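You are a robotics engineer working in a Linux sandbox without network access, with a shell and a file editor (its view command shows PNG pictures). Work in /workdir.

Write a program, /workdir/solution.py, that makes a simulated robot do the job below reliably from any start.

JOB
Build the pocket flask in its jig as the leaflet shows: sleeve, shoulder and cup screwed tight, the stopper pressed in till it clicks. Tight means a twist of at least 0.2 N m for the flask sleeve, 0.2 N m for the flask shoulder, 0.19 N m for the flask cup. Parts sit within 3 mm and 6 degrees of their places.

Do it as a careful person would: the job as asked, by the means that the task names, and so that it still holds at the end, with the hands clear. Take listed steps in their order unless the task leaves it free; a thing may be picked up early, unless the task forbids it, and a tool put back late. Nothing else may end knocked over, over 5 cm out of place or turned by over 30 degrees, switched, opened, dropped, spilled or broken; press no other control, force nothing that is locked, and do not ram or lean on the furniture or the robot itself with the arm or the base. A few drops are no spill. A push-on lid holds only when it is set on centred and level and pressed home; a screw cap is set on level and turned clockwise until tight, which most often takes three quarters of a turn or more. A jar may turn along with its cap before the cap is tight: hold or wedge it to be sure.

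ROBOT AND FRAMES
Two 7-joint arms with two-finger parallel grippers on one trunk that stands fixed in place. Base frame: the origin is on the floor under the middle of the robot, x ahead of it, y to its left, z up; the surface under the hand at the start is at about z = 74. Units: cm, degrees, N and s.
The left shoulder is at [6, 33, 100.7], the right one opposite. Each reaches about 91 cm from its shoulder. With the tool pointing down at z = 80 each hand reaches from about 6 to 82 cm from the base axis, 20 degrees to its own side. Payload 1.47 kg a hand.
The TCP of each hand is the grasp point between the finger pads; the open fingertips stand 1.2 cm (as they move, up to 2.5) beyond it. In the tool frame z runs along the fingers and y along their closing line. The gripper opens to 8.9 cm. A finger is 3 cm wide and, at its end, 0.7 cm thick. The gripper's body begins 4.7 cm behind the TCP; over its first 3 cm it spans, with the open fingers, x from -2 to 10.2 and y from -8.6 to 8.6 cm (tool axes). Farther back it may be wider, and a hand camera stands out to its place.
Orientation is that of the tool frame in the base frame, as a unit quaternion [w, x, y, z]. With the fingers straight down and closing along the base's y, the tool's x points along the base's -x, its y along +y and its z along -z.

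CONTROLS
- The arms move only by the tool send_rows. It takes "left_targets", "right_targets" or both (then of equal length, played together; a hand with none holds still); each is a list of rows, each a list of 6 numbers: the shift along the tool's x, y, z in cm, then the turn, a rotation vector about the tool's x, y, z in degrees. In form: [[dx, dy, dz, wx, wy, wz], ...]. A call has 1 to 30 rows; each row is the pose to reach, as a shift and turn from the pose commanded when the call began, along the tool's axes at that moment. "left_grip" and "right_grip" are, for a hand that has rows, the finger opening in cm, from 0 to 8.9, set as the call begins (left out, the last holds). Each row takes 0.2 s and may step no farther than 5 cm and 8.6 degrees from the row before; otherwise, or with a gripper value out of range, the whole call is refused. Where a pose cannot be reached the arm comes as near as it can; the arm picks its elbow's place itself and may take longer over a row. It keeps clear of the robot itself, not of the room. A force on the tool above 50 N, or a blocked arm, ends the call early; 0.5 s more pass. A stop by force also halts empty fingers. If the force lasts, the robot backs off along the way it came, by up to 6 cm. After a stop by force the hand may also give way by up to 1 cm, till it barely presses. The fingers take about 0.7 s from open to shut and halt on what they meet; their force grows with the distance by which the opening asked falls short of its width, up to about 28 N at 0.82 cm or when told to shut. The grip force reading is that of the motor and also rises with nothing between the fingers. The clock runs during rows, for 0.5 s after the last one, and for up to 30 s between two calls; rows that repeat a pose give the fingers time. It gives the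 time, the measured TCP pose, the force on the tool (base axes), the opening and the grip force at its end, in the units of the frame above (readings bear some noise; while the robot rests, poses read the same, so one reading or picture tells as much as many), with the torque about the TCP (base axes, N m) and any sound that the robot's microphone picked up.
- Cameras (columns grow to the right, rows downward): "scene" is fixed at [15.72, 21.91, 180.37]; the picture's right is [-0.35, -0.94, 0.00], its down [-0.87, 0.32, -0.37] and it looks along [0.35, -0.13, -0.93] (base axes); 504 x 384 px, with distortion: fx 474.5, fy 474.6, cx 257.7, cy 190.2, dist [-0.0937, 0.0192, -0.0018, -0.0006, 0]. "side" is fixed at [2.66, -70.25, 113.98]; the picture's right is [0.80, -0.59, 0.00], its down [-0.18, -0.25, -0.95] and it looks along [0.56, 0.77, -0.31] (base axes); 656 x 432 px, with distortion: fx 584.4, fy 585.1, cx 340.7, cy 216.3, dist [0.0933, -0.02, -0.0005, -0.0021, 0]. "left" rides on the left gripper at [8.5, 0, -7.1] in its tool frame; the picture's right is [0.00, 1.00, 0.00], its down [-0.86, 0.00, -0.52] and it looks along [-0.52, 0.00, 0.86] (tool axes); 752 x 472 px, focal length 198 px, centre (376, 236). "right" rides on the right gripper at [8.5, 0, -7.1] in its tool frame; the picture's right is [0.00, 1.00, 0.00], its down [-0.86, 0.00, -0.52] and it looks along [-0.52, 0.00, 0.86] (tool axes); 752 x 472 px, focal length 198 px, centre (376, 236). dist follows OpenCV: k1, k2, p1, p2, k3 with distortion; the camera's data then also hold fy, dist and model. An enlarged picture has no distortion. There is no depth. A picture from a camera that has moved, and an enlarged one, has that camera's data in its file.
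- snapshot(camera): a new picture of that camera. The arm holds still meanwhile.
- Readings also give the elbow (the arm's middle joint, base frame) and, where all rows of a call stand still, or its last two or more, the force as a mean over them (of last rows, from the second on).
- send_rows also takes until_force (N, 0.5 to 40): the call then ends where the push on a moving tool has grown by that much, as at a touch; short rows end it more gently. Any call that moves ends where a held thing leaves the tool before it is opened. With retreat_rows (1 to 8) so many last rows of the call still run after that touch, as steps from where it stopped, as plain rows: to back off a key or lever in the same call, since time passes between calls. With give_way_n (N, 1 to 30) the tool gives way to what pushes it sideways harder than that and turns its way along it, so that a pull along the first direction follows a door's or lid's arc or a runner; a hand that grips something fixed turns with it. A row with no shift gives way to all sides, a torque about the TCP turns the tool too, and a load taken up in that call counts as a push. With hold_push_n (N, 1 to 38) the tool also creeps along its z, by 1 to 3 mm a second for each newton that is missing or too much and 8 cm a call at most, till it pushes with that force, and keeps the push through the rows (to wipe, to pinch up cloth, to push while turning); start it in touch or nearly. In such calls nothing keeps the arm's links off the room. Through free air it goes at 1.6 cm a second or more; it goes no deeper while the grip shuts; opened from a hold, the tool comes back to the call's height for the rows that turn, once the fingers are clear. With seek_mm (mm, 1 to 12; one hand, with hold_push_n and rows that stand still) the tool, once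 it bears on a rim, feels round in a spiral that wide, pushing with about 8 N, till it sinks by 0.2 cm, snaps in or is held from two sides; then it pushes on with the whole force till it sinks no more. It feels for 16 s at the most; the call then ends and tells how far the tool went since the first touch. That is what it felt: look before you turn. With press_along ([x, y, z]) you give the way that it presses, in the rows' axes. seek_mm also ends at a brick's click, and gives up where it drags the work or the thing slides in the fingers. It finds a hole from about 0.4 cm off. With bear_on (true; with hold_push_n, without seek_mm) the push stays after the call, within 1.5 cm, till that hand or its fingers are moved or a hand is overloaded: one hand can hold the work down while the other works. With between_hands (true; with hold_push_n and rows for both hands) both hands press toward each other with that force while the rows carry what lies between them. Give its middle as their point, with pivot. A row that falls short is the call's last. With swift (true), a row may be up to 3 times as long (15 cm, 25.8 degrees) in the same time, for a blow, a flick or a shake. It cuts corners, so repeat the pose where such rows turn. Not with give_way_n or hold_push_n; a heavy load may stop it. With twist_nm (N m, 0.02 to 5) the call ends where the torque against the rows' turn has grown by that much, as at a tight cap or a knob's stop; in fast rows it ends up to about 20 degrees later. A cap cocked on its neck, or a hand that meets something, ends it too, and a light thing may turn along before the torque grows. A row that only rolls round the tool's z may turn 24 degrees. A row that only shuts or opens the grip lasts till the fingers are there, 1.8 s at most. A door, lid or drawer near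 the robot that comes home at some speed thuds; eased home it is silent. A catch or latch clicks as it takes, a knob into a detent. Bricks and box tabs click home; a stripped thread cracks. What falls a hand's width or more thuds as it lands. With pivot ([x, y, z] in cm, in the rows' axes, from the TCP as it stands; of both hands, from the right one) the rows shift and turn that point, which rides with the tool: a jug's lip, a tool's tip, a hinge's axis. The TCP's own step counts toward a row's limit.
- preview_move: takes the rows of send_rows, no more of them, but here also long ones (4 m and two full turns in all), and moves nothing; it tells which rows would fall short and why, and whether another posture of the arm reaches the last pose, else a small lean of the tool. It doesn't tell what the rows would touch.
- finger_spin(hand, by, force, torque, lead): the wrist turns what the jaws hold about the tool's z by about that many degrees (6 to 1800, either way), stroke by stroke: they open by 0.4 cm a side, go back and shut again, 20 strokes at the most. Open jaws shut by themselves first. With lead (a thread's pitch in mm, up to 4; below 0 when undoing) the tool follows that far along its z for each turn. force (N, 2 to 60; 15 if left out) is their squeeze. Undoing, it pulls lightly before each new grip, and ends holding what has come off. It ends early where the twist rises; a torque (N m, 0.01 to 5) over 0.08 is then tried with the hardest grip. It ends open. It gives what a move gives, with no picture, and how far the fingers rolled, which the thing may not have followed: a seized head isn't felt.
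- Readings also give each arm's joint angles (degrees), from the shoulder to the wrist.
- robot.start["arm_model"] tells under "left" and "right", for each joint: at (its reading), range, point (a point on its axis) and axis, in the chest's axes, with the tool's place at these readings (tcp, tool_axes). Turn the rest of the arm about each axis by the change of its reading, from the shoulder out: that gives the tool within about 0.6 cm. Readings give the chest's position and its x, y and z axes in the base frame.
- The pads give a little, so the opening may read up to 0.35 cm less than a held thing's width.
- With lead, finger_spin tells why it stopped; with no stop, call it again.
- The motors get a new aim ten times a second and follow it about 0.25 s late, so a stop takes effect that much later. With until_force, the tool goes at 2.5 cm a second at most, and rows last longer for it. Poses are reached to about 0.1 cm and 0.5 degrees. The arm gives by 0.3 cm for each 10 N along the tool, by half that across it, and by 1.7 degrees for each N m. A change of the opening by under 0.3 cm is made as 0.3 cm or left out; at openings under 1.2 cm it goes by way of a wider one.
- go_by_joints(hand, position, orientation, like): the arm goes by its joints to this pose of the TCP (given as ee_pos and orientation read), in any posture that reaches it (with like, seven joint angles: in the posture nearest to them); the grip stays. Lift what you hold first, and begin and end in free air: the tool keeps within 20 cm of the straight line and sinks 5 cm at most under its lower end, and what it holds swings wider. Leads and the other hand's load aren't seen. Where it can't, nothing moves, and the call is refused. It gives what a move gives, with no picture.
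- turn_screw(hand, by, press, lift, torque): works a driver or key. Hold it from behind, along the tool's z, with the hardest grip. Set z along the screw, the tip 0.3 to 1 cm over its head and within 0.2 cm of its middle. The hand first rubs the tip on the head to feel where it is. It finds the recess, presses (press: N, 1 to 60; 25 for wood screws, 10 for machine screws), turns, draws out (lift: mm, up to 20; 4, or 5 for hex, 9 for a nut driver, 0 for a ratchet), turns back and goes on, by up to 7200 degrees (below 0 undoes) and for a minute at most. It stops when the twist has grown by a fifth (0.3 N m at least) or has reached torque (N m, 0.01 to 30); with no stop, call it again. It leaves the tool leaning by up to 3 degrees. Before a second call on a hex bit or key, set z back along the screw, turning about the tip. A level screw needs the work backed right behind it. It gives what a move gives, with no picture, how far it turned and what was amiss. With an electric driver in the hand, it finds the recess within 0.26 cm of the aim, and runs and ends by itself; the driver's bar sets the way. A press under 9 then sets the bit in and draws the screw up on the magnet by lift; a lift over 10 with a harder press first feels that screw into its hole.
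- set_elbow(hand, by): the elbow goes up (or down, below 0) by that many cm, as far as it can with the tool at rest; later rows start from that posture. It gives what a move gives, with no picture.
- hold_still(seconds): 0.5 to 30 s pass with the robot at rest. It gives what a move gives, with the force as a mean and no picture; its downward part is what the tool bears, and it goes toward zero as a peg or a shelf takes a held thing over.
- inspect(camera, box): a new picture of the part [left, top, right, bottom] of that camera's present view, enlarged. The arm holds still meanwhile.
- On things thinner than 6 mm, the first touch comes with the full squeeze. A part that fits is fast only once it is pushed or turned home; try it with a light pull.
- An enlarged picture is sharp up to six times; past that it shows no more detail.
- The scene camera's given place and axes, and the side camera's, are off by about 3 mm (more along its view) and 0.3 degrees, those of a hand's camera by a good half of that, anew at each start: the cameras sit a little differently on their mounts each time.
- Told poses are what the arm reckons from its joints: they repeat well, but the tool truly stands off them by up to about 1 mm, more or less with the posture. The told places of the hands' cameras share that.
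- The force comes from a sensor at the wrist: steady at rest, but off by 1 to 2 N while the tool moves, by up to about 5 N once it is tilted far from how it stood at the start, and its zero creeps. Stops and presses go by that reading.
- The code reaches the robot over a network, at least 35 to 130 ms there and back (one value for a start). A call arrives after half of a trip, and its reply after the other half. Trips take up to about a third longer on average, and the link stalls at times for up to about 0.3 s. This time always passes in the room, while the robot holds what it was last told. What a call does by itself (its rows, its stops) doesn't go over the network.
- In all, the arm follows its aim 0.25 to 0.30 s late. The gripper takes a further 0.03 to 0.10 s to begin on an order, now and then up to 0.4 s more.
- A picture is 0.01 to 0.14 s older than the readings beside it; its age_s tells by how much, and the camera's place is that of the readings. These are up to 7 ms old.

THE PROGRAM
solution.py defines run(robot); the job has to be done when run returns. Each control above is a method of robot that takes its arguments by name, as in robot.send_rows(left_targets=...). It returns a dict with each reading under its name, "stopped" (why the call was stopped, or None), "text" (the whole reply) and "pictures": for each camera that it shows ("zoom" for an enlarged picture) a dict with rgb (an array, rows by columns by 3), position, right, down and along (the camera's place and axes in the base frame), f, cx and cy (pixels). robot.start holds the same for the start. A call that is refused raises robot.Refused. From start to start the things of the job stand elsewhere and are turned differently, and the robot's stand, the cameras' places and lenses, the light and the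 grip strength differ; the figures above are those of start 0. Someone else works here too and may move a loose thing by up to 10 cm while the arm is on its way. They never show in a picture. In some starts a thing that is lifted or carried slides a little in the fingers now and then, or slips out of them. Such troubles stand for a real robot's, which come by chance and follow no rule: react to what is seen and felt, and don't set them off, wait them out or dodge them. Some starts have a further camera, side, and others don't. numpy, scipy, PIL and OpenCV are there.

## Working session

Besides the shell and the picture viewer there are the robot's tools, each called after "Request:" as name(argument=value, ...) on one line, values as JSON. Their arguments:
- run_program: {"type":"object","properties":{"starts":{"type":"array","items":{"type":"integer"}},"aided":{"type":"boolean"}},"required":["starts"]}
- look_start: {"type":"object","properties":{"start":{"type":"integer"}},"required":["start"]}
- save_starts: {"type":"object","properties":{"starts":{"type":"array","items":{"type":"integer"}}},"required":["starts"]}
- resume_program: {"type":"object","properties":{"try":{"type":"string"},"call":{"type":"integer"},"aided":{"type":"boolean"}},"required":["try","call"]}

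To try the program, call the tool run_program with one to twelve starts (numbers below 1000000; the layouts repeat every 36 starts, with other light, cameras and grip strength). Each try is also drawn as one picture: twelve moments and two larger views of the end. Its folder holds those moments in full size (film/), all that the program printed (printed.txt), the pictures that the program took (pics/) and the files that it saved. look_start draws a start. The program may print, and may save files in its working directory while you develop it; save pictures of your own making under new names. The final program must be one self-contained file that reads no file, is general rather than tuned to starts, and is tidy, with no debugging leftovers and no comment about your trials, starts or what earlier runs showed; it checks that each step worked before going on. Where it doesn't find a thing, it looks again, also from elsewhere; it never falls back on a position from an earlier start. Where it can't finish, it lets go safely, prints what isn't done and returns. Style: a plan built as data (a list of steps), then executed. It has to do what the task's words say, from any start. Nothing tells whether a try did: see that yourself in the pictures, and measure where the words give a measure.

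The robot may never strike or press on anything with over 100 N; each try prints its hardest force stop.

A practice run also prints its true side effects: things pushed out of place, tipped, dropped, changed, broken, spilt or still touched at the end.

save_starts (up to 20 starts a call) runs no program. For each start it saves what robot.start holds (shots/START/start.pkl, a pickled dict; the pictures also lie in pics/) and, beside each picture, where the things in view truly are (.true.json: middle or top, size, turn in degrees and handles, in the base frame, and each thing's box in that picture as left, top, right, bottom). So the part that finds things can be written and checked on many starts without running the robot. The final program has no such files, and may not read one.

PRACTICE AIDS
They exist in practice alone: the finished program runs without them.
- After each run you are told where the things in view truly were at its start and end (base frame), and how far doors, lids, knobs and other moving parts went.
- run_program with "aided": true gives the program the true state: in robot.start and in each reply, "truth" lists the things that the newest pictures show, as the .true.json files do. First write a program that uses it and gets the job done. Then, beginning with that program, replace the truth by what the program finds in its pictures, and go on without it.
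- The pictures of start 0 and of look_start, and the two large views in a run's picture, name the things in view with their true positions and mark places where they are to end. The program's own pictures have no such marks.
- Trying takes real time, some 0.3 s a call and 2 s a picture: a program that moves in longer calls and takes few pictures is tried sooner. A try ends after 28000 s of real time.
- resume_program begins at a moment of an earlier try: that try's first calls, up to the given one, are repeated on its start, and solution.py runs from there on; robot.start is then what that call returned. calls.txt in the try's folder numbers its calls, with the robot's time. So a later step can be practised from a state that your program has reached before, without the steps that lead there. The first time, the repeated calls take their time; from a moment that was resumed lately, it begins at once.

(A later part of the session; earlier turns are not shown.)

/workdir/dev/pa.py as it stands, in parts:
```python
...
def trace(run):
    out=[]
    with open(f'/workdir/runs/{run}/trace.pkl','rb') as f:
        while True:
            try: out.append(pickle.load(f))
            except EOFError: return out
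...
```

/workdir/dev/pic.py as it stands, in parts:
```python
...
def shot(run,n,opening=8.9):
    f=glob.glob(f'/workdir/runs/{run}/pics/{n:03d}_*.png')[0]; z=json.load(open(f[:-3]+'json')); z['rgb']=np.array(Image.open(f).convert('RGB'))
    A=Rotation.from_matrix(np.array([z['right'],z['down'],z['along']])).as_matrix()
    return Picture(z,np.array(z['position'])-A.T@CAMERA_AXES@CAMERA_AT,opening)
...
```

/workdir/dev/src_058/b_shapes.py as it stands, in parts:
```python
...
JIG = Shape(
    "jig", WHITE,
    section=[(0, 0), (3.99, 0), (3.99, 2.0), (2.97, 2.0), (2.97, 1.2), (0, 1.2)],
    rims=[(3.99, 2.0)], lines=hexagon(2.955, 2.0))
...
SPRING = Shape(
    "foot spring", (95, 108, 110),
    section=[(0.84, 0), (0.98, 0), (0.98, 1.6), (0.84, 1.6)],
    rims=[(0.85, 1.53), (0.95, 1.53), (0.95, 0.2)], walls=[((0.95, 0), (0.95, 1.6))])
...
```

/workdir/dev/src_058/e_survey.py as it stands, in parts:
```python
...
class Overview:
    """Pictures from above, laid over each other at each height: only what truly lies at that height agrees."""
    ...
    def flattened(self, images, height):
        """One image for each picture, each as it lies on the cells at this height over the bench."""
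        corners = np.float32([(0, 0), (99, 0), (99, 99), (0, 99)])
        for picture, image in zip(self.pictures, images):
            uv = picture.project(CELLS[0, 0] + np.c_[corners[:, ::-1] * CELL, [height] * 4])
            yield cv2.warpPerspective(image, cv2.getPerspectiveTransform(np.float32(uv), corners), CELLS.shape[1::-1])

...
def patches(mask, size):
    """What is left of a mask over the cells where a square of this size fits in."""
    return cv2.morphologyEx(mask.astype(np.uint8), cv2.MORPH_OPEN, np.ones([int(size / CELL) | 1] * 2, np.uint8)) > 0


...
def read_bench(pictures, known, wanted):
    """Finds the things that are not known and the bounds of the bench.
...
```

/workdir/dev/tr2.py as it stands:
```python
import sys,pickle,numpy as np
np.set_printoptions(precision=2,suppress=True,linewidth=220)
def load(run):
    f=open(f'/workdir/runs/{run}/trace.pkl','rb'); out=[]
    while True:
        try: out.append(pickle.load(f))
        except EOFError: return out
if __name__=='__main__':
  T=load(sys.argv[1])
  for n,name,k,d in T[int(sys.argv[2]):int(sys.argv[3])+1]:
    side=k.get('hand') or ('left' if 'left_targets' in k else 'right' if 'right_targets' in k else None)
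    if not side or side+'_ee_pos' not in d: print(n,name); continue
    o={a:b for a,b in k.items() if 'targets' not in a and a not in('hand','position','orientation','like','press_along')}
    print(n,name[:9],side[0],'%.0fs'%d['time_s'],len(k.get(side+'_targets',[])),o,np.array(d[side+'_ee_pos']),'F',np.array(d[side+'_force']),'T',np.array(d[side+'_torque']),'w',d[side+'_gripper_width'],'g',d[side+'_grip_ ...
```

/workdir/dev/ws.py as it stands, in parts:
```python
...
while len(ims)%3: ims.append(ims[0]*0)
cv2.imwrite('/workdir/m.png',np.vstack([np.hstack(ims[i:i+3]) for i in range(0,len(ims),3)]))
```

Request:
run_program(starts=[348,349,350,351,352,353,354,355,356,357,358,359])

```text
start 348: the program ran to its end; ended at 1024 s after 375 calls; force stops 0; side effects: none; picture: runs/058_start348/film.png
truly, at the start (base frame, cm): flask foot middle [49.8, 32.0, 75.6], turned -49.0 degrees; foot spring middle [64.0, -34.9, 74.8], turned -99.0 degrees; liner cushion middle [47.0, 17.0, 75.1], turned -153.0 degrees; slim glass liner middle [55.9, 17.4, 80.2], turned -135.0 degrees; spacer ring middle [70.3, 2.6, 74.6], turned 97.0 degrees; neck seal middle [57.6, -2.3, 74.4], turned -59.0 degrees; carrying ring middle [72.5, -30.6, 76.3], turned -90.0 degrees; inner beaker middle [75.1, -15.4, 75.3], turned 9.0 degrees; flask sleeve middle [68.8, 29.3, 76.9], turned -119.0 degrees; flask shoulder middle [59.2, -18.4, 76.0], turned 67.0 degrees; flask stopper middle [75.1, -42.2, 75.3], turned 139.0 degrees; flask cup middle [57.0, -36.1, 76.0], turned 85.0 degrees
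truly, at the end (base frame, cm): flask foot middle [66.5, -6.0, 76.8], turned 90.0 degrees; foot spring middle [66.5, -6.0, 77.6], turned -102.0 degrees; liner cushion middle [66.5, -6.0, 79.1], turned -152.0 degrees; slim glass liner middle [66.5, -6.0, 85.1], turned -131.0 degrees; spacer ring middle [66.5, -6.0, 89.3], turned -154.0 degrees; neck seal middle [66.5, -6.0, 91.2], turned -54.0 degrees; carrying ring middle [66.5, -7.0, 92.1], turned -88.0 degrees; inner beaker middle [66.5, -6.0, 94.7], turned 10.0 degrees; flask sleeve middle [66.5, -6.0, 84.1], turned 154.0 degrees; flask shoulder middle [66.5, -6.0, 92.0], turned -110.0 degrees; flask stopper middle [66.5, -6.0, 94.1], turned 143.0 degrees; flask cup middle [66.5, -6.0, 94.5], turned -93.0 degrees; temperature probe middle [47.7, -56.4, 74.7], turned 0.0 degrees; temperature probe middle [51.7, -57.6, 74.7], turned 0.0 degrees; temperature probe middle [55.7, -56.4, 74.7], turned 0.0 degrees; temperature probe middle [59.7, -57.6, 74.7], turned 0.0 degrees
flask foot: done
foot spring: done
liner cushion: done
glass liner: stopped in row 5 (left hand): the held thing left the tool; the commanded pose is now the measured one
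glass liner: done
spacer ring: done
flask sleeve: the flask sleeve does not show where it was looked for
flask sleeve: done
neck seal: it sits askew
neck seal: done
flask shoulder: done
carrying ring: done
flask stopper: done
inner beaker: done
flask cup: done
The flask is built.

start 349: the program ran to its end; ended at 897 s after 310 calls; force stops 0; side effects: none; picture: runs/058_start349/film.png
truly, at the start (base frame, cm): flask foot middle [78.5, 4.9, 75.6], turned 150.0 degrees; foot spring middle [82.7, -9.5, 74.8], turned -6.0 degrees; liner cushion middle [46.6, 6.8, 75.1], turned 93.0 degrees; slim glass liner middle [54.6, 3.0, 80.2], turned -48.0 degrees; spacer ring middle [52.7, 26.6, 74.6], turned -18.0 degrees; neck seal middle [60.5, -11.6, 74.4], turned 148.0 degrees; carrying ring middle [72.5, -25.6, 76.3], turned -90.0 degrees; inner beaker middle [46.8, -0.8, 75.3], turned -115.0 degrees; flask sleeve middle [59.6, 14.5, 76.9], turned -147.0 degrees; flask shoulder middle [52.6, -13.2, 76.0], turned 165.0 degrees; flask stopper middle [69.1, -8.2, 75.3], turned 96.0 degrees; flask cup middle [57.3, -25.8, 76.0], turned 4.0 degrees
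truly, at the end (base frame, cm): flask foot middle [66.5, -1.0, 76.8], turned 90.0 degrees; foot spring middle [66.5, -1.0, 77.6], turned 49.0 degrees; liner cushion middle [66.5, -1.0, 79.1], turned 90.0 degrees; slim glass liner middle [66.6, -1.0, 85.1], turned -46.0 degrees; spacer ring middle [66.6, -1.0, 89.3], turned 21.0 degrees; neck seal middle [66.6, -1.0, 91.2], turned 152.0 degrees; carrying ring middle [66.6, -2.0, 92.1], turned -88.0 degrees; inner beaker middle [66.5, -1.0, 94.7], turned -73.0 degrees; flask sleeve middle [66.5, -1.0, 84.1], turned -131.0 degrees; flask shoulder middle [66.5, -1.0, 92.0], turned -35.0 degrees; flask stopper middle [66.5, -1.0, 94.1], turned 96.0 degrees; flask cup middle [66.5, -1.0, 94.5], turned 145.0 degrees; temperature probe middle [47.7, -51.4, 74.7], turned 0.0 degrees; temperature probe middle [51.7, -52.6, 74.7], turned 0.0 degrees; temperature probe middle [55.7, -51.4, 74.7], turned 0.0 degrees; temperature probe middle [59.7, -52.6, 74.7], turned 0.0 degrees
flask foot: done
foot spring: done
liner cushion: done
glass liner: done
spacer ring: done
flask sleeve: done
neck seal: it sits askew
neck seal: done
flask shoulder: done
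carrying ring: done
flask stopper: done
inner beaker: done
flask cup: done
The flask is built.

start 350: the program ran to its end; ended at 935 s after 331 calls; force stops 0; side effects: none; picture: runs/058_start350/film.png
truly, at the start (base frame, cm): flask foot middle [45.3, 19.8, 75.6], turned 108.0 degrees; foot spring middle [59.7, -13.3, 74.8], turned -89.0 degrees; liner cushion middle [70.9, 30.0, 75.1], turned 80.0 degrees; slim glass liner middle [60.0, 13.3, 80.2], turned 74.0 degrees; spacer ring middle [49.0, 39.4, 74.6], turned 100.0 degrees; neck seal middle [60.5, 20.4, 74.4], turned 95.0 degrees; carrying ring middle [67.5, -20.6, 76.3], turned -90.0 degrees; inner beaker middle [63.8, -29.1, 75.3], turned -176.0 degrees; flask sleeve middle [61.2, 35.8, 76.9], turned -123.0 degrees; flask shoulder middle [53.5, -27.7, 76.0], turned -13.0 degrees; flask stopper middle [59.6, -5.5, 75.3], turned -122.0 degrees; flask cup middle [46.0, -3.3, 76.0], turned -112.0 degrees; temperature probe middle [42.7, -46.4, 74.7], turned 0.0 degrees; temperature probe middle [50.7, -46.4, 74.7], turned 0.0 degrees; temperature probe middle [46.7, -47.6, 74.7], turned 0.0 degrees; temperature probe middle [54.7, -47.6, 74.7], turned 0.0 degrees
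truly, at the end (base frame, cm): flask foot middle [61.5, 4.0, 76.8], turned 88.0 degrees; foot spring middle [61.5, 4.0, 77.6], turned -97.0 degrees; liner cushion middle [61.5, 4.1, 79.1], turned 74.0 degrees; slim glass liner middle [61.5, 4.1, 85.1], turned 71.0 degrees; spacer ring middle [61.5, 4.1, 89.3], turned 94.0 degrees; neck seal middle [61.5, 4.1, 91.2], turned 97.0 degrees; carrying ring middle [61.5, 3.0, 92.1], turned -91.0 degrees; inner beaker middle [61.6, 4.0, 94.7], turned -177.0 degrees; flask sleeve middle [61.5, 4.0, 84.1], turned -121.0 degrees; flask shoulder middle [61.5, 4.0, 92.0], turned 166.0 degrees; flask stopper middle [61.5, 4.0, 94.1], turned -122.0 degrees; flask cup middle [61.5, 4.0, 94.5], turned 66.0 degrees; temperature probe middle [42.7, -46.4, 74.7], turned 0.0 degrees; temperature probe middle [50.7, -46.4, 74.7], turned 0.0 degrees; temperature probe middle [46.7, -47.6, 74.7], turned 0.0 degrees; temperature probe middle [54.7, -47.6, 74.7], turned 0.0 degrees
flask foot: done
foot spring: done
liner cushion: done
glass liner: done
spacer ring: done
flask sleeve: done
neck seal: the fingers met something beside it
neck seal: it sits askew
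neck seal: done
flask shoulder: done
carrying ring: done
flask stopper: done
inner beaker: done
flask cup: done
The flask is built.

start 351: the program ran to its end; ended at 884 s after 326 calls; force stops 1, the hardest at 50 N; side effects: none; picture: runs/058_start351/film.png
truly, at the start (base frame, cm): flask foot middle [57.9, 15.7, 75.6], turned -151.0 degrees; foot spring middle [41.6, -23.9, 74.8], turned 1.0 degrees; liner cushion middle [71.3, -2.3, 75.1], turned -56.0 degrees; slim glass liner middle [50.0, 5.8, 80.2], turned -14.0 degrees; spacer ring middle [44.4, 21.8, 74.6], turned -51.0 degrees; neck seal middle [39.4, 1.7, 74.4], turned -130.0 degrees; carrying ring middle [67.5, -25.6, 76.3], turned -90.0 degrees; inner beaker middle [81.3, -32.4, 75.3], turned 128.0 degrees; flask sleeve middle [71.5, 32.8, 76.9], turned -16.0 degrees; flask shoulder middle [46.6, -15.0, 76.0], turned 76.0 degrees; flask stopper middle [50.9, -6.5, 75.3], turned 3.0 degrees; flask cup middle [60.2, -16.5, 76.0], turned 14.0 degrees; test flask middle [69.5, -55.0, 83.9], turned -90.0 degrees; temperature probe middle [58.7, -51.4, 74.7], turned 0.0 degrees; temperature probe middle [50.7, -51.4, 74.7], turned 0.0 degrees; temperature probe middle [54.7, -52.6, 74.7], turned 0.0 degrees
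truly, at the end (base frame, cm): flask foot middle [61.5, -1.0, 76.8], turned -151.0 degrees; foot spring middle [61.5, -1.0, 77.6], turned 7.0 degrees; liner cushion middle [61.5, -1.0, 79.1], turned -56.0 degrees; slim glass liner middle [61.5, -0.9, 85.1], turned -13.0 degrees; spacer ring middle [61.5, -1.0, 89.3], turned -58.0 degrees; neck seal middle [61.5, -1.0, 91.2], turned -133.0 degrees; carrying ring middle [61.5, -2.1, 92.1], turned -90.0 degrees; inner beaker middle [61.5, -1.1, 94.7], turned 128.0 degrees; flask sleeve middle [61.5, -1.0, 84.1], turned -96.0 degrees; flask shoulder middle [61.5, -1.0, 92.0], turned -104.0 degrees; flask stopper middle [61.5, -1.0, 94.1], turned 3.0 degrees; flask cup middle [61.5, -1.0, 94.5], turned -167.0 degrees; temperature probe middle [42.7, -51.4, 74.7], turned 0.0 degrees; temperature probe middle [50.7, -51.4, 74.7], turned 0.0 degrees; temperature probe middle [46.7, -52.6, 74.7], turned 0.0 degrees; temperature probe middle [54.7, -52.6, 74.7], turned 0.0 degrees
flask foot: done
foot spring: done
liner cushion: done
glass liner: done
spacer ring: done
flask sleeve: the flask sleeve does not show where it was looked for
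flask sleeve: done
neck seal: done
flask shoulder: done
carrying ring: done
flask stopper: done
inner beaker: done
flask cup: done
The flask is built.

start 352: the program ran to its end; ended at 1219 s after 455 calls; force stops 0; side effects: none; picture: runs/058_start352/film.png
truly, at the start (base frame, cm): flask foot middle [57.0, 25.6, 75.6], turned -59.0 degrees; foot spring middle [62.1, -38.7, 74.8], turned -63.0 degrees; liner cushion middle [65.5, 8.1, 75.1], turned 99.0 degrees; slim glass liner middle [41.9, -4.6, 80.2], turned -104.0 degrees; spacer ring middle [34.7, 10.1, 74.6], turned -118.0 degrees; neck seal middle [50.4, -8.3, 74.4], turned -72.0 degrees; carrying ring middle [62.5, -25.6, 76.3], turned -90.0 degrees; inner beaker middle [67.8, -6.4, 75.3], turned -32.0 degrees; flask sleeve middle [48.3, 36.8, 76.9], turned 11.0 degrees; flask shoulder middle [39.8, -21.0, 76.0], turned 179.0 degrees; flask stopper middle [49.3, -35.4, 75.3], turned -41.0 degrees; flask cup middle [50.6, -24.8, 76.0], turned -167.0 degrees
truly, at the end (base frame, cm): flask foot middle [56.5, -1.0, 76.8], turned -30.0 degrees; foot spring middle [78.5, -31.5, 74.8], turned 145.0 degrees; liner cushion middle [65.5, 8.1, 75.1], turned 99.0 degrees; slim glass liner middle [41.9, -4.6, 80.2], turned -104.0 degrees; spacer ring middle [34.7, 10.1, 74.6], turned -118.0 degrees; neck seal middle [50.4, -8.3, 74.4], turned -72.0 degrees; carrying ring middle [62.5, -25.6, 76.3], turned -90.0 degrees; inner beaker middle [67.8, -6.4, 75.3], turned -32.0 degrees; flask sleeve middle [48.3, 36.8, 76.9], turned 11.0 degrees; flask shoulder middle [39.8, -21.0, 76.0], turned 179.0 degrees; flask stopper middle [49.3, -35.4, 75.3], turned -41.0 degrees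; flask cup middle [50.6, -24.8, 76.0], turned -167.0 degrees; temperature probe middle [45.7, -51.4, 74.7], turned 0.0 degrees; test flask middle [64.5, -55.0, 83.9], turned -90.0 degrees; temperature probe middle [53.7, -51.4, 74.7], turned 0.0 degrees; temperature probe middle [49.7, -52.6, 74.7], turned 0.0 degrees
flask foot: done
foot spring: the foot spring does not show where it was looked for
foot spring: stopped in row 5 (right hand): the held thing left the tool; the commanded pose is now the measured one
foot spring: there is no way to take it
foot spring: there is no way to take it
foot spring: there is no way to take it
foot spring: there is no way to take it
foot spring: there is no way to take it
foot spring: there is no way to take it
foot spring: there is no way to take it
foot spring: there is no way to take it
Not done: foot spring, liner cushion, glass liner, spacer ring, flask sleeve, neck seal, flask shoulder, carrying ring, flask stopper, inner beaker, flask cup

start 353: the program ran to its end; ended at 899 s after 325 calls; force stops 0; side effects: none; picture: runs/058_start353/film.png
truly, at the start (base frame, cm): flask foot middle [60.3, -10.6, 75.6], turned 114.0 degrees; foot spring middle [81.0, -18.2, 74.8], turned -55.0 degrees; liner cushion middle [53.2, 34.4, 75.1], turned -39.0 degrees; slim glass liner middle [58.3, 14.9, 76.3], turned 95.0 degrees; spacer ring middle [66.8, 24.3, 74.6], turned -35.0 degrees; neck seal middle [59.8, 8.9, 74.4], turned -163.0 degrees; carrying ring middle [72.5, -25.6, 76.3], turned -90.0 degrees; inner beaker middle [76.5, -9.2, 75.3], turned -118.0 degrees; flask sleeve middle [48.1, 20.5, 77.0], turned 152.0 degrees; flask shoulder middle [57.9, 1.5, 76.0], turned 112.0 degrees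; flask stopper middle [54.6, -31.1, 75.3], turned 30.0 degrees; flask cup middle [46.2, -11.5, 76.0], turned -86.0 degrees
truly, at the end (base frame, cm): flask foot middle [66.5, -1.0, 76.8], turned 88.0 degrees; foot spring middle [66.5, -1.0, 77.6], turned -113.0 degrees; liner cushion middle [66.5, -1.0, 79.1], turned -38.0 degrees; slim glass liner middle [66.5, -0.9, 85.1], turned -35.0 degrees; spacer ring middle [66.5, -1.0, 89.3], turned -36.0 degrees; neck seal middle [66.4, -0.9, 91.2], turned -130.0 degrees; carrying ring middle [66.5, -2.0, 92.1], turned -90.0 degrees; inner beaker middle [66.4, -1.0, 94.7], turned -118.0 degrees; flask sleeve middle [66.5, -1.0, 84.1], turned -42.0 degrees; flask shoulder middle [66.5, -1.0, 92.0], turned -71.0 degrees; flask stopper middle [66.5, -1.0, 94.1], turned 9.0 degrees; flask cup middle [66.5, -1.0, 94.5], turned 13.0 degrees; temperature probe middle [47.7, -51.4, 74.7], turned 0.0 degrees; temperature probe middle [51.7, -52.6, 74.7], turned 0.0 degrees; temperature probe middle [55.7, -51.4, 74.7], turned 0.0 degrees; temperature probe middle [59.7, -52.6, 74.7], turned 0.0 degrees
flask foot: done
foot spring: done
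liner cushion: done
glass liner: done
spacer ring: done
flask sleeve: done
neck seal: it sits askew
neck seal: done
flask shoulder: done
carrying ring: done
flask stopper: done
inner beaker: done
flask cup: done
The flask is built.

start 354: the program ran to its end; ended at 885 s after 301 calls; force stops 0; side effects: none; picture: runs/058_start354/film.png
truly, at the start (base frame, cm): flask foot middle [50.4, 24.1, 75.6], turned -127.0 degrees; foot spring middle [41.2, 0.1, 74.8], turned 86.0 degrees; liner cushion middle [38.0, 40.7, 75.1], turned 87.0 degrees; slim glass liner middle [64.4, 4.3, 80.2], turned 32.0 degrees; spacer ring middle [64.4, 42.2, 74.6], turned -25.0 degrees; neck seal middle [45.3, 38.4, 74.4], turned -142.0 degrees; carrying ring middle [62.5, -10.6, 76.3], turned -90.0 degrees; inner beaker middle [44.7, 7.2, 75.3], turned 133.0 degrees; flask sleeve middle [54.1, 33.0, 76.9], turned -169.0 degrees; flask shoulder middle [53.8, 5.1, 76.0], turned 48.0 degrees; flask stopper middle [68.4, 11.5, 75.3], turned -81.0 degrees; flask cup middle [46.8, -17.5, 76.0], turned 16.0 degrees; test flask middle [64.5, -40.0, 83.9], turned -90.0 degrees; leaflet middle [83.1, 17.4, 87.3], turned -85.0 degrees; temperature probe middle [45.7, -36.4, 74.7], turned 0.0 degrees; temperature probe middle [53.7, -36.4, 74.7], turned 0.0 degrees
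truly, at the end (base frame, cm): flask foot middle [56.5, 14.0, 76.8], turned -152.0 degrees; foot spring middle [56.5, 14.0, 77.6], turned 82.0 degrees; liner cushion middle [56.5, 14.0, 79.1], turned 87.0 degrees; slim glass liner middle [56.5, 14.0, 85.1], turned 33.0 degrees; spacer ring middle [56.5, 14.0, 89.3], turned -25.0 degrees; neck seal middle [56.5, 14.0, 91.2], turned -141.0 degrees; carrying ring middle [56.5, 13.0, 92.1], turned -89.0 degrees; inner beaker middle [56.5, 13.9, 94.7], turned 134.0 degrees; flask sleeve middle [56.5, 14.0, 84.1], turned 103.0 degrees; flask shoulder middle [56.5, 14.0, 92.0], turned -133.0 degrees; flask stopper middle [56.5, 14.0, 94.1], turned -82.0 degrees; flask cup middle [56.5, 14.0, 94.5], turned 125.0 degrees; test flask middle [64.5, -40.0, 83.9], turned -90.0 degrees; temperature probe middle [45.7, -36.4, 74.7], turned 0.0 degrees; temperature probe middle [49.7, -37.6, 74.7], turned 0.0 degrees; temperature probe middle [41.7, -37.6, 74.7], turned 0.0 degrees
flask foot: done
foot spring: done
liner cushion: done
glass liner: done
spacer ring: done
flask sleeve: done
neck seal: it sits askew
neck seal: done
flask shoulder: done
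carrying ring: done
flask stopper: done
inner beaker: done
flask cup: done
The flask is built.

start 355: the program ran to its end; ended at 751 s after 276 calls; force stops 0; side effects: none; picture: runs/058_start355/film.png
truly, at the start (base frame, cm): flask foot middle [40.3, -5.7, 75.6], turned 178.0 degrees; foot spring middle [35.7, -22.7, 74.8], turned 47.0 degrees; liner cushion middle [69.6, -4.0, 75.1], turned -41.0 degrees; slim glass liner middle [63.7, 22.2, 80.2], turned 61.0 degrees; spacer ring middle [45.7, 26.9, 74.6], turned -61.0 degrees; neck seal middle [42.0, 1.9, 74.4], turned -179.0 degrees; carrying ring middle [62.5, -30.6, 76.3], turned -90.0 degrees; inner beaker middle [44.0, -16.2, 75.3], turned -19.0 degrees; flask sleeve middle [69.2, 10.0, 76.9], turned -75.0 degrees; flask shoulder middle [39.0, -30.4, 76.0], turned 157.0 degrees; flask stopper middle [57.0, -13.1, 75.3], turned 179.0 degrees; flask cup middle [52.1, -26.5, 76.0], turned 138.0 degrees
truly, at the end (base frame, cm): flask foot middle [56.5, -6.0, 76.8], turned 148.0 degrees; foot spring middle [56.5, -6.0, 77.6], turned 51.0 degrees; liner cushion middle [56.5, -6.0, 79.1], turned -40.0 degrees; slim glass liner middle [56.6, -6.0, 85.1], turned 60.0 degrees; spacer ring middle [56.5, -6.0, 89.3], turned -60.0 degrees; neck seal middle [56.5, -6.0, 91.2], turned -180.0 degrees; carrying ring middle [56.4, -7.1, 92.1], turned -92.0 degrees; inner beaker middle [56.6, -6.0, 94.7], turned -20.0 degrees; flask sleeve middle [56.5, -6.0, 84.1], turned -142.0 degrees; flask shoulder middle [56.5, -6.0, 92.0], turned -25.0 degrees; flask stopper middle [56.5, -6.0, 94.1], turned 177.0 degrees; flask cup middle [56.5, -6.0, 94.5], turned -44.0 degrees;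 temperature probe middle [45.7, -56.4, 74.7], turned 0.0 degrees; test flask middle [64.5, -60.0, 83.9], turned -90.0 degrees; temperature probe middle [53.7, -56.4, 74.7], turned 0.0 degrees; temperature probe middle [49.7, -57.6, 74.7], turned 0.0 degrees
flask foot: done
foot spring: done
liner cushion: done
glass liner: done
spacer ring: done
flask sleeve: done
neck seal: done
flask shoulder: done
carrying ring: done
flask stopper: done
inner beaker: done
flask cup: done
The flask is built.

start 356: the program ran to its end; ended at 966 s after 343 calls; force stops 0; side effects: none; picture: runs/058_start356/film.png
truly, at the start (base frame, cm): flask foot middle [43.4, 22.2, 75.6], turned 145.0 degrees; foot spring middle [71.8, 3.0, 74.8], turned -124.0 degrees; liner cushion middle [69.0, 22.7, 75.1], turned -124.0 degrees; slim glass liner middle [46.5, -7.5, 80.2], turned -137.0 degrees; spacer ring middle [56.7, 28.1, 74.6], turned -171.0 degrees; neck seal middle [62.4, -28.8, 74.4], turned -71.0 degrees; carrying ring middle [62.5, -20.6, 76.3], turned -90.0 degrees; inner beaker middle [39.2, -17.8, 75.3], turned -34.0 degrees; flask sleeve middle [60.4, 48.1, 76.9], turned 56.0 degrees; flask shoulder middle [42.1, 6.2, 76.0], turned -142.0 degrees; flask stopper middle [49.6, -37.4, 75.3], turned 98.0 degrees; flask cup middle [50.6, -17.8, 76.0], turned -77.0 degrees; temperature probe middle [45.7, -46.4, 74.7], turned 0.0 degrees; test flask middle [64.5, -50.0, 83.9], turned -90.0 degrees; temperature probe middle [53.7, -46.4, 74.7], turned 0.0 degrees; temperature probe middle [49.7, -47.6, 74.7], turned 0.0 degrees
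truly, at the end (base frame, cm): flask foot middle [56.5, 4.0, 76.8], turned 149.0 degrees; foot spring middle [56.5, 4.0, 77.6], turned -121.0 degrees; liner cushion middle [56.5, 4.0, 79.1], turned -124.0 degrees; slim glass liner middle [56.5, 4.0, 85.1], turned -138.0 degrees; spacer ring middle [56.5, 4.0, 89.3], turned -171.0 degrees; neck seal middle [56.5, 4.0, 91.2], turned -73.0 degrees; carrying ring middle [56.4, 2.9, 92.1], turned -93.0 degrees; inner beaker middle [56.5, 4.0, 94.7], turned -35.0 degrees; flask sleeve middle [56.5, 4.0, 84.1], turned 99.0 degrees; flask shoulder middle [56.5, 4.0, 92.0], turned 38.0 degrees; flask stopper middle [56.5, 4.0, 94.1], turned 116.0 degrees; flask cup middle [56.5, 4.0, 94.5], turned 102.0 degrees; temperature probe middle [45.7, -46.4, 74.7], turned 0.0 degrees; test flask middle [64.5, -50.0, 83.9], turned -90.0 degrees; temperature probe middle [53.7, -46.4, 74.7], turned 0.0 degrees; temperature probe middle [49.7, -47.6, 74.7], turned 0.0 degrees
flask foot: done
foot spring: done
liner cushion: done
glass liner: done
spacer ring: done
flask sleeve: the flask sleeve does not show where it was looked for
flask sleeve: done
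neck seal: it sits askew
neck seal: done
flask shoulder: done
carrying ring: done
flask stopper: done
inner beaker: done
flask cup: done
The flask is built.

start 357: the program ran to its end; ended at 992 s after 365 calls; force stops 0; side effects: none; picture: runs/058_start357/film.png
truly, at the start (base frame, cm): flask foot middle [49.1, 2.3, 75.6], turned 137.0 degrees; foot spring middle [60.1, -21.7, 74.8], turned 169.0 degrees; liner cushion middle [53.0, 13.6, 75.1], turned -149.0 degrees; slim glass liner middle [73.1, 5.6, 76.8], turned -146.0 degrees; spacer ring middle [73.5, 27.1, 74.6], turned 141.0 degrees; neck seal middle [76.4, 6.0, 74.4], turned 124.0 degrees; carrying ring middle [72.5, -25.6, 76.3], turned -90.0 degrees; inner beaker middle [71.0, -10.3, 75.3], turned 52.0 degrees; flask sleeve middle [61.1, 30.1, 76.9], turned 44.0 degrees; flask shoulder middle [61.9, -15.4, 76.0], turned -109.0 degrees; flask stopper middle [57.0, -35.1, 75.3], turned 84.0 degrees; flask cup middle [47.6, -23.2, 76.0], turned -112.0 degrees
truly, at the end (base frame, cm): flask foot middle [66.5, -1.0, 76.8], turned 148.0 degrees; foot spring middle [66.5, -1.0, 77.6], turned 168.0 degrees; liner cushion middle [66.4, -1.0, 79.1], turned -150.0 degrees; slim glass liner middle [66.4, -1.0, 85.1], turned 175.0 degrees; spacer ring middle [66.5, -1.0, 89.3], turned 139.0 degrees; neck seal middle [66.4, -1.0, 91.2], turned 122.0 degrees; carrying ring middle [66.5, -2.1, 92.1], turned -89.0 degrees; inner beaker middle [66.5, -1.1, 94.7], turned 22.0 degrees; flask sleeve middle [66.5, -1.0, 84.1], turned 97.0 degrees; flask shoulder middle [66.5, -1.0, 92.0], turned 139.0 degrees; flask stopper middle [66.5, -1.0, 94.1], turned 73.0 degrees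; flask cup middle [66.5, -1.0, 94.5], turned -13.0 degrees; temperature probe middle [47.7, -51.4, 74.7], turned 0.0 degrees; temperature probe middle [51.7, -52.6, 74.7], turned 0.0 degrees; temperature probe middle [55.7, -51.4, 74.7], turned 0.0 degrees; temperature probe middle [59.7, -52.6, 74.7], turned 0.0 degrees
flask foot: done
foot spring: done
liner cushion: done
glass liner: done
spacer ring: done
flask sleeve: done
neck seal: it sits askew
neck seal: done
flask shoulder: the flask shoulder does not show where it was looked for
flask shoulder: done
carrying ring: done
flask stopper: done
inner beaker: done
flask cup: done
The flask is built.

start 358: the program ran to its end; ended at 801 s after 298 calls; force stops 0; side effects: none; picture: runs/058_start358/film.png
truly, at the start (base frame, cm): flask foot middle [53.1, 12.0, 75.6], turned 114.0 degrees; foot spring middle [41.9, -0.9, 74.8], turned -75.0 degrees; liner cushion middle [70.1, 9.9, 75.1], turned -162.0 degrees; slim glass liner middle [69.4, 21.9, 80.2], turned 21.0 degrees; spacer ring middle [42.3, 27.5, 74.6], turned -121.0 degrees; neck seal middle [53.0, -18.0, 74.4], turned 112.0 degrees; carrying ring middle [62.5, -25.6, 76.3], turned -90.0 degrees; inner beaker middle [46.4, -20.0, 75.3], turned -95.0 degrees; flask sleeve middle [41.6, 12.4, 76.9], turned -65.0 degrees; flask shoulder middle [38.6, -27.2, 76.0], turned -163.0 degrees; flask stopper middle [56.8, -9.0, 75.3], turned 93.0 degrees; flask cup middle [67.7, -9.5, 76.0], turned -140.0 degrees
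truly, at the end (base frame, cm): flask foot middle [56.5, -1.0, 76.8], turned 89.0 degrees; foot spring middle [56.5, -1.0, 77.6], turned -69.0 degrees; liner cushion middle [56.5, -1.0, 79.1], turned -164.0 degrees; slim glass liner middle [56.5, -1.0, 85.1], turned 21.0 degrees; spacer ring middle [56.5, -1.0, 89.3], turned -116.0 degrees; neck seal middle [56.4, -1.1, 91.2], turned 111.0 degrees; carrying ring middle [56.5, -2.0, 92.1], turned -91.0 degrees; inner beaker middle [56.5, -0.9, 94.7], turned -96.0 degrees; flask sleeve middle [56.5, -1.0, 84.1], turned -61.0 degrees; flask shoulder middle [56.5, -1.0, 92.0], turned 18.0 degrees; flask stopper middle [56.5, -1.0, 94.1], turned 92.0 degrees; flask cup middle [56.5, -1.0, 94.5], turned 39.0 degrees; temperature probe middle [45.7, -51.4, 74.7], turned 0.0 degrees; test flask middle [64.5, -55.0, 83.9], turned -90.0 degrees; temperature probe middle [53.7, -51.4, 74.7], turned 0.0 degrees; temperature probe middle [49.7, -52.6, 74.7], turned 0.0 degrees
flask foot: done
foot spring: done
liner cushion: done
glass liner: done
spacer ring: done
flask sleeve: done
neck seal: done
flask shoulder: done
carrying ring: it sits askew
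carrying ring: done
flask stopper: done
inner beaker: done
flask cup: done
The flask is built.

start 359: the program ran to its end; ended at 918 s after 316 calls; force stops 0; side effects: none; picture: runs/058_start359/film.png
truly, at the start (base frame, cm): flask foot middle [47.0, 47.0, 75.6], turned 12.0 degrees; foot spring middle [54.0, -12.5, 75.6], turned -160.0 degrees; liner cushion middle [62.6, 4.7, 75.1], turned -18.0 degrees; slim glass liner middle [44.0, -7.9, 80.2], turned 105.0 degrees; spacer ring middle [41.0, 27.5, 74.6], turned 88.0 degrees; neck seal middle [47.2, 11.7, 74.4], turned 110.0 degrees; carrying ring middle [57.5, -20.5, 76.3], turned -90.0 degrees; inner beaker middle [66.8, -13.2, 75.3], turned 143.0 degrees; flask sleeve middle [39.6, 36.6, 76.9], turned -5.0 degrees; flask shoulder middle [38.3, 17.2, 76.0], turned -46.0 degrees; flask stopper middle [53.3, 14.6, 75.3], turned -46.0 degrees; flask cup middle [31.8, -21.6, 76.0], turned -60.0 degrees; leaflet middle [79.3, 16.1, 87.3], turned -88.0 degrees
truly, at the end (base frame, cm): flask foot middle [51.5, 4.0, 76.8], turned 28.0 degrees; foot spring middle [51.4, 4.0, 77.6], turned -161.0 degrees; liner cushion middle [51.4, 4.0, 79.1], turned -21.0 degrees; slim glass liner middle [51.5, 4.0, 85.1], turned 103.0 degrees; spacer ring middle [51.5, 4.0, 89.3], turned 81.0 degrees; neck seal middle [51.5, 3.9, 91.2], turned 114.0 degrees; carrying ring middle [51.5, 3.0, 92.1], turned -89.0 degrees; inner beaker middle [51.5, 4.0, 94.7], turned 141.0 degrees; flask sleeve middle [51.5, 4.0, 84.1], turned 68.0 degrees; flask shoulder middle [51.5, 4.0, 92.0], turned 133.0 degrees; flask stopper middle [51.5, 4.0, 94.1], turned -47.0 degrees; flask cup middle [51.5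, 4.0, 94.5], turned 118.0 degrees; test flask middle [59.5, -50.0, 83.9], turned -90.0 degrees; temperature probe middle [48.7, -46.4, 74.7], turned 0.0 degrees; temperature probe middle [40.7, -46.4, 74.7], turned 0.0 degrees; temperature probe middle [44.7, -47.6, 74.7], turned 0.0 degrees
flask foot: done
foot spring: done
liner cushion: it sits askew
liner cushion: done
glass liner: done
spacer ring: done
flask sleeve: done
neck seal: it sits askew
neck seal: done
flask shoulder: done
carrying ring: done
flask stopper: done
inner beaker: done
flask cup: done
The flask is built.
```

```bash
cd /workdir; ls runs/058_start352 ; sed -n 1,140p runs/058_start352/calls.txt | awk '{printf "%s ", $0; if (NR%6==0) print ""}' | cut -c1-260; grep -n -i "stop\|force" runs/058_start351/calls.txt | head
```

```text
calls.txt
film
film.png
pics
printed.txt
solution.py
1 1.8 s go_by_joints 2 4.2 s go_by_joints 3 10.9 s send_rows 4 12.5 s send_rows 5 14.4 s send_rows 6 14.5 s snapshot 
7 16.6 s send_rows 8 16.7 s snapshot 9 18.7 s send_rows 10 18.9 s snapshot 11 21.5 s send_rows 12 21.6 s snapshot 
13 23.5 s send_rows 14 23.7 s snapshot 15 24.9 s go_by_joints 16 27.0 s send_rows 17 27.1 s snapshot 18 33.8 s send_rows 
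19 40.5 s send_rows 20 42.1 s send_rows 21 44.0 s send_rows 22 44.1 s snapshot 23 45.2 s go_by_joints 24 47.3 s send_rows 
25 47.4 s snapshot 26 49.5 s send_rows 27 49.6 s snapshot 28 52.2 s send_rows 29 52.3 s snapshot 30 54.2 s send_rows 
31 54.3 s snapshot 32 56.4 s send_rows 33 56.6 s snapshot 34 73.8 s go_by_joints 35 80.5 s send_rows 36 83.9 s send_rows 
37 88.8 s send_rows 38 88.9 s inspect 39 97.5 s send_rows 40 102.3 s send_rows 41 102.4 s inspect 42 109.0 s send_rows 
43 114.3 s send_rows 44 122.5 s send_rows 45 122.7 s inspect 46 129.7 s send_rows 47 133.1 s send_rows 48 133.3 s inspect 
49 137.5 s send_rows 50 140.8 s send_rows 51 149.0 s send_rows 52 149.1 s inspect 53 156.0 s send_rows 54 159.4 s send_rows 
55 159.6 s inspect 56 167.0 s send_rows 57 171.8 s send_rows 58 171.9 s inspect 59 173.2 s send_rows 60 175.6 s send_rows 
61 177.3 s send_rows 62 178.9 s send_rows 63 181.6 s send_rows 64 183.1 s send_rows 65 183.2 s inspect 66 183.4 s inspect 
67 185.5 s send_rows 68 188.1 s send_rows 69 189.8 s send_rows 70 191.4 s send_rows 71 191.5 s inspect 72 195.9 s send_rows 
73 202.4 s send_rows 74 212.6 s send_rows 75 212.7 s inspect 76 216.3 s go_by_joints 77 222.7 s send_rows 78 229.8 s send_rows 
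79 231.4 s send_rows 80 233.2 s send_rows 81 233.4 s snapshot 82 235.4 s send_rows 83 235.6 s snapshot 84 237.6 s send_rows 
85 237.8 s snapshot 86 240.2 s send_rows 87 240.4 s snapshot 88 242.2 s send_rows 89 242.3 s snapshot 90 244.4 s send_rows 
91 244.7 s snapshot 92 251.4 s send_rows 93 253.2 s go_by_joints 94 259.9 s send_rows 95 261.6 s send_rows 96 263.4 s send_rows 
97 263.5 s snapshot 98 264.7 s go_by_joints 99 266.8 s send_rows 100 266.9 s snapshot 101 268.9 s send_rows 102 269.1 s snapshot 
103 271.6 s send_rows 104 271.7 s snapshot 105 273.6 s send_rows 106 273.7 s snapshot 107 275.8 s send_rows 108 275.9 s snapshot 
109 290.3 s go_by_joints 110 296.9 s send_rows 111 300.4 s send_rows 112 305.2 s send_rows 113 305.4 s inspect 114 309.1 s send_rows 
115 315.8 s send_rows 116 317.3 s send_rows 117 326.5 s send_rows 118 326.6 s inspect 119 330.1 s send_rows 120 332.2 s send_rows 
121 332.3 s inspect 122 333.6 s send_rows 123 335.2 s send_rows 124 337.0 s send_rows 125 338.7 s send_rows 126 340.5 s send_rows 
127 346.9 s send_rows 128 353.0 s send_rows 129 361.1 s send_rows 130 361.2 s inspect 131 372.6 s send_rows 132 375.4 s send_rows 
133 375.6 s inspect 134 386.5 s send_rows 135 388.4 s send_rows 136 388.5 s snapshot 137 389.8 s go_by_joints 138 391.9 s send_rows 
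139 392.0 s snapshot 140 394.1 s send_rows 
```

View /workdir/runs/058_start352/film.png

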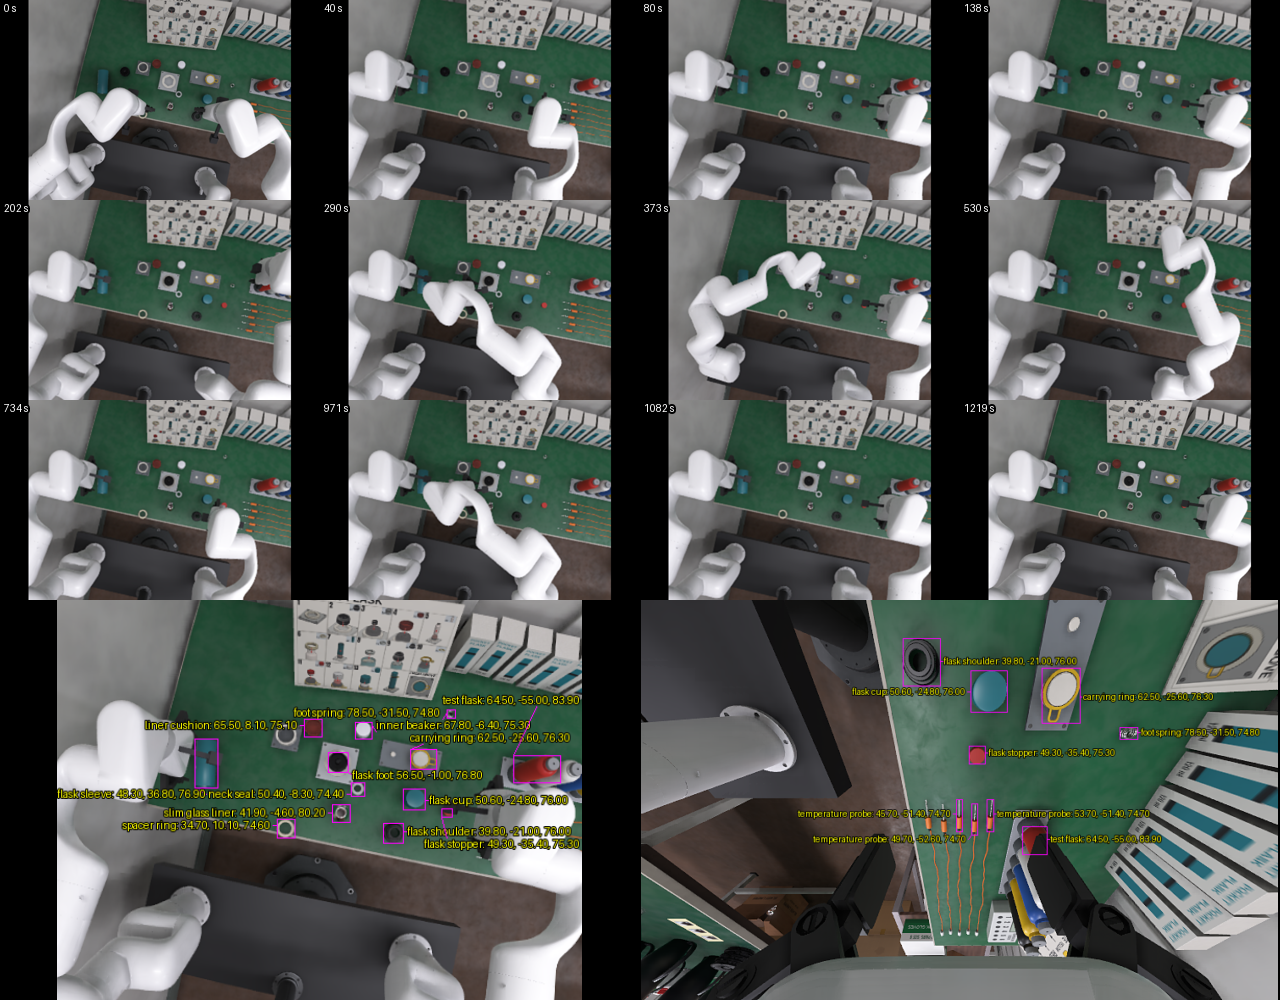

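```bash
cd /workdir; awk '{d=$2-p; p=$2; printf "%s:%s:%.1f ", $1, substr($4,1,4), d; if (NR%16==0) print ""}' runs/058_start351/calls.txt | tail -14; echo; ls runs/058_start352/pics | sed 's/\.\(json\|png\)//' | uniq | tr '\n' ' ' | cut -c1-1500
```

```text
113:insp:0.0 114:insp:0.4 115:send:2.0 116:send:3.0 117:send:1.6 118:send:1.9 119:insp:0.1 120:send:3.4 121:send:7.5 122:insp:0.0 123:send:1.3 124:send:1.8 125:send:1.6 126:send:1.6 127:send:3.9 128:insp:0.0 
129:insp:0.1 130:send:2.1 131:send:4.4 132:send:1.6 133:send:1.6 134:insp:0.0 135:send:7.6 136:send:4.0 137:send:5.1 138:insp:0.1 139:go_b:1.7 140:send:5.8 141:insp:0.1 142:send:6.0 143:snap:0.0 144:send:2.0 
145:snap:0.1 146:send:2.0 147:snap:0.1 148:send:2.4 149:snap:0.0 150:send:1.9 151:snap:0.0 152:send:2.0 153:snap:0.1 154:send:6.6 155:send:7.2 156:go_b:1.5 157:send:1.6 158:send:1.7 159:snap:0.1 160:send:2.0 
161:snap:0.1 162:send:2.0 163:snap:0.1 164:send:2.4 165:snap:0.0 166:send:1.8 167:snap:0.1 168:send:2.0 169:snap:0.1 170:go_b:9.7 171:send:6.6 172:send:2.7 173:send:7.4 174:insp:0.1 175:send:7.5 176:send:1.2 
177:send:2.2 178:insp:0.0 179:send:2.9 180:insp:0.0 181:send:1.8 182:send:3.0 183:send:1.6 184:send:1.6 185:go_b:1.7 186:send:4.2 187:send:1.5 188:insp:0.0 189:send:1.3 190:send:4.2 191:send:1.6 192:send:1.6 
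193:send:8.6 194:send:3.0 195:send:1.6 196:insp:0.0 197:send:1.3 198:send:2.8 199:send:1.6 200:send:1.6 201:send:3.2 202:insp:0.0 203:insp:0.2 204:send:2.0 205:send:2.7 206:send:3.8 207:send:3.8 208:send:5.1 
209:send:2.1 210:send:1.7 211:send:4.1 212:send:1.4 213:send:2.8 214:fing:48.4 215:send:1.3 216:send:1.8 217:insp:0.1 218:send:4.1 219:send:6.0 220:send:10.5 221:insp:0.0 222:send:1.3 223:send:1.6 224:send:1.0 
225:send:1.6 226:send:2.8 227:insp:0.0 228:insp:0.2 229:send:2.1 230:send:1.6 231:send:1.6 232:send:1.5 233:send:1.4 234:insp:0.2 235:send:4.4 236:send:6.7 237:insp:0.1 238:send:1.2 239:send:2.8 240:send:1.6 
241:send:1.6 242:send:3.5 243:send:1.2 244:insp:0.0 245:insp:0.1 246:send:2.1 247:send:2.6 248:fing:47.0 249:send:1.4 250:send:1.8 251:insp:0.0 252:send:3.3 253:send:8.0 254:insp:0.1 255:send:1.6 256:send:1.5 
257:send:1.6 258:send:1.6 259:send:3.9 260:insp:0.0 261:insp:0.3 262:send:2.1 263:send:2.6 264:send:2.4 265:send:1.6 266:send:1.4 267:send:6.4 268:send:3.8 269:send:2.9 270:send:4.8 271:send:1.8 272:send:1.7 
273:send:1.4 274:send:1.2 275:insp:0.1 276:send:4.7 277:send:6.2 278:send:9.8 279:insp:0.0 280:send:1.2 281:send:1.8 282:send:1.6 283:send:1.6 284:send:3.3 285:send:1.3 286:insp:0.1 287:insp:0.1 288:send:2.1 
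289:send:3.0 290:send:2.6 291:go_b:0.9 292:send:1.6 293:send:1.6 294:insp:0.1 295:send:4.3 296:send:8.6 297:insp:0.1 298:send:1.2 299:send:2.1 300:send:1.6 301:send:1.7 302:send:4.5 303:insp:0.0 304:insp:0.1 
305:send:2.1 306:send:3.9 307:send:1.6 308:send:1.6 309:insp:0.0 310:send:2.9 311:send:8.2 312:insp:0.0 313:send:1.3 314:send:2.8 315:send:1.6 316:send:1.6 317:send:3.2 318:insp:0.1 319:insp:0.1 320:send:2.1 
321:send:4.7 322:fing:47.9 323:send:1.4 324:send:1.8 325:insp:0.1 326:send:3.5 
000_left 000_right 000_scene 000_side 007_left 010_left 012_left 014_left 017_left 021_left 028_right 032_right 034_right 036_right 039_right 041_right 049_zoom 053_zoom 059_zoom 063_zoom 069_zoom 073_zoom 077_zoom 085_zoom 086_zoom 092_zoom 097_zoom 105_left 107_left 109_left 111_left 114_left 116_left 123_right 126_right 128_right 130_right 133_right 135_right 141_zoom 148_zoom 151_zoom 161_zoom 165_zoom 168_left 171_left 174_left 176_left 178_left 180_left 187_right 189_right 191_right 193_right 195_right 197_right 203_zoom 208_zoom 213_left 215_left 217_left 220_left 222_left 225_left 230_right 232_right 235_right 237_right 239_right 241_right 247_zoom 251_zoom 257_left 259_left 261_left 263_left 265_left 267_left 275_right 277_right 279_right 281_right 283_right 285_right 290_zoom 294_zoom 301_left 303_left 305_left 307_left 309_left 311_left 318_right 320_right 322_right 324_right 326_right 328_right 334_zoom 338_zoom 343_left 346_left 348_left 351_left 353_left 355_left 360_right 362_right 364_right 366_right 368_right 370_right 376_zoom 380_zoom 386_left 388_left 390_left 392_left 394_left 396_left 402_right 404_right 406_right 408_right 410_right 412_right 418_zoom 422_zoom 429_left 431_left 433_left 435_left 437_left 439_left 445_right 447_right 449_right 451_right 453_right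 455_right 460_zoom 464_zoom 469_left 472_left 474_left 476_left 478_left 480_left 487_right 490_right 492_right 494_right 496_right 498_right 502_zoom 507_zoom 
```

```bash
cd /workdir/dev; python3 - <<'E'
from tr2 import load
import glob,re,collections
C=collections.Counter()
for f in sorted(glob.glob('/workdir/runs/0[2-4]*/trace.pkl')):
    run=f.split('/')[3]
    try: T=load(run)
    except Exception as e: continue
    for r in (T.values() if isinstance(T,dict) else T):
        n,name,k,d=r
        s=str(d.get('stopped'))
        if s!='None':
            key=re.sub(r'[-\d.]+','#',s)[:110]; C[name,key]+=1
            if 'above' in s or 'over' in s or '50' in s and 'N' in s and name!='finger_spin': print(run,n,name,{a:b for a,b in k.items() if 'targets' not in a},s[:150])
for k,v in C.most_common(): print(v,k)
E
```

```text
428 ('send_rows', 'stopped in row # (left hand): the force on the tool changed by as much as was asked; the commanded pose now li')
323 ('send_rows', 'stopped in row # (right hand): the force on the tool changed by as much as was asked; the commanded pose now l')
146 ('finger_spin', 'the twist at the wrist rose to the torque asked for')
68 ('send_rows', 'stopped in row # (left hand): the held thing left the tool; the commanded pose is now the measured one')
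16 ('send_rows', 'stopped in row # (right hand): the held thing left the tool; the commanded pose is now the measured one')
11 ('send_rows', 'stopped in row # (left hand): it sank and bears again, or is held from two sides; the commanded pose is now th')
4 ('send_rows', 'stopped in row # (right hand): it sank and bears again, or is held from two sides; the commanded pose is now t')
1 ('send_rows', 'stopped in row # (left hand): the arm was blocked (hand on something outside); the commanded pose is now the m')
```

```bash
cd /workdir/dev; cat > v2.py <<'E'
from pic import *
ims=[]
for run,ns in (('058_start352',(469,472,474,476,478,480,487,490,492,494,496,498)),):
    pics=[shot(run,n) for n in ns]
    ov=Overview(pics)
    b=read_bench(pics,{},SPRING)[0]; print(b.things[JIG].p,b.wall,b.rack,b.leaflet,b.front,b.things[SPRING].p,b.things[SPRING].axis)
    w=sum(ov.flattened([ov.weight]*12,0))+.01
    rgb=sum(ov.flattened([p.rgb*ov.weight[...,None] for p in pics],0))/w[...,None]
    im=np.uint8(np.clip(rgb,0,255)); solid=patches(ov.covered,6.4)
    im2=im.copy(); im2[ov.covered]=(255,255,0); im2[solid]=(255,0,0)
    ims+=[im[::-1,::-1],im2[::-1,::-1]]
Image.fromarray(np.vstack(ims)).save('/workdir/m.png')
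E
python3 v2.py
```

```text
[61.6 15.2 74. ] 53.40000000000164 -50.999999999999844 78.9999999999998 32.99999999999996 [ 43.2  -50.8   74.98] [-1.  0.  0.]
```

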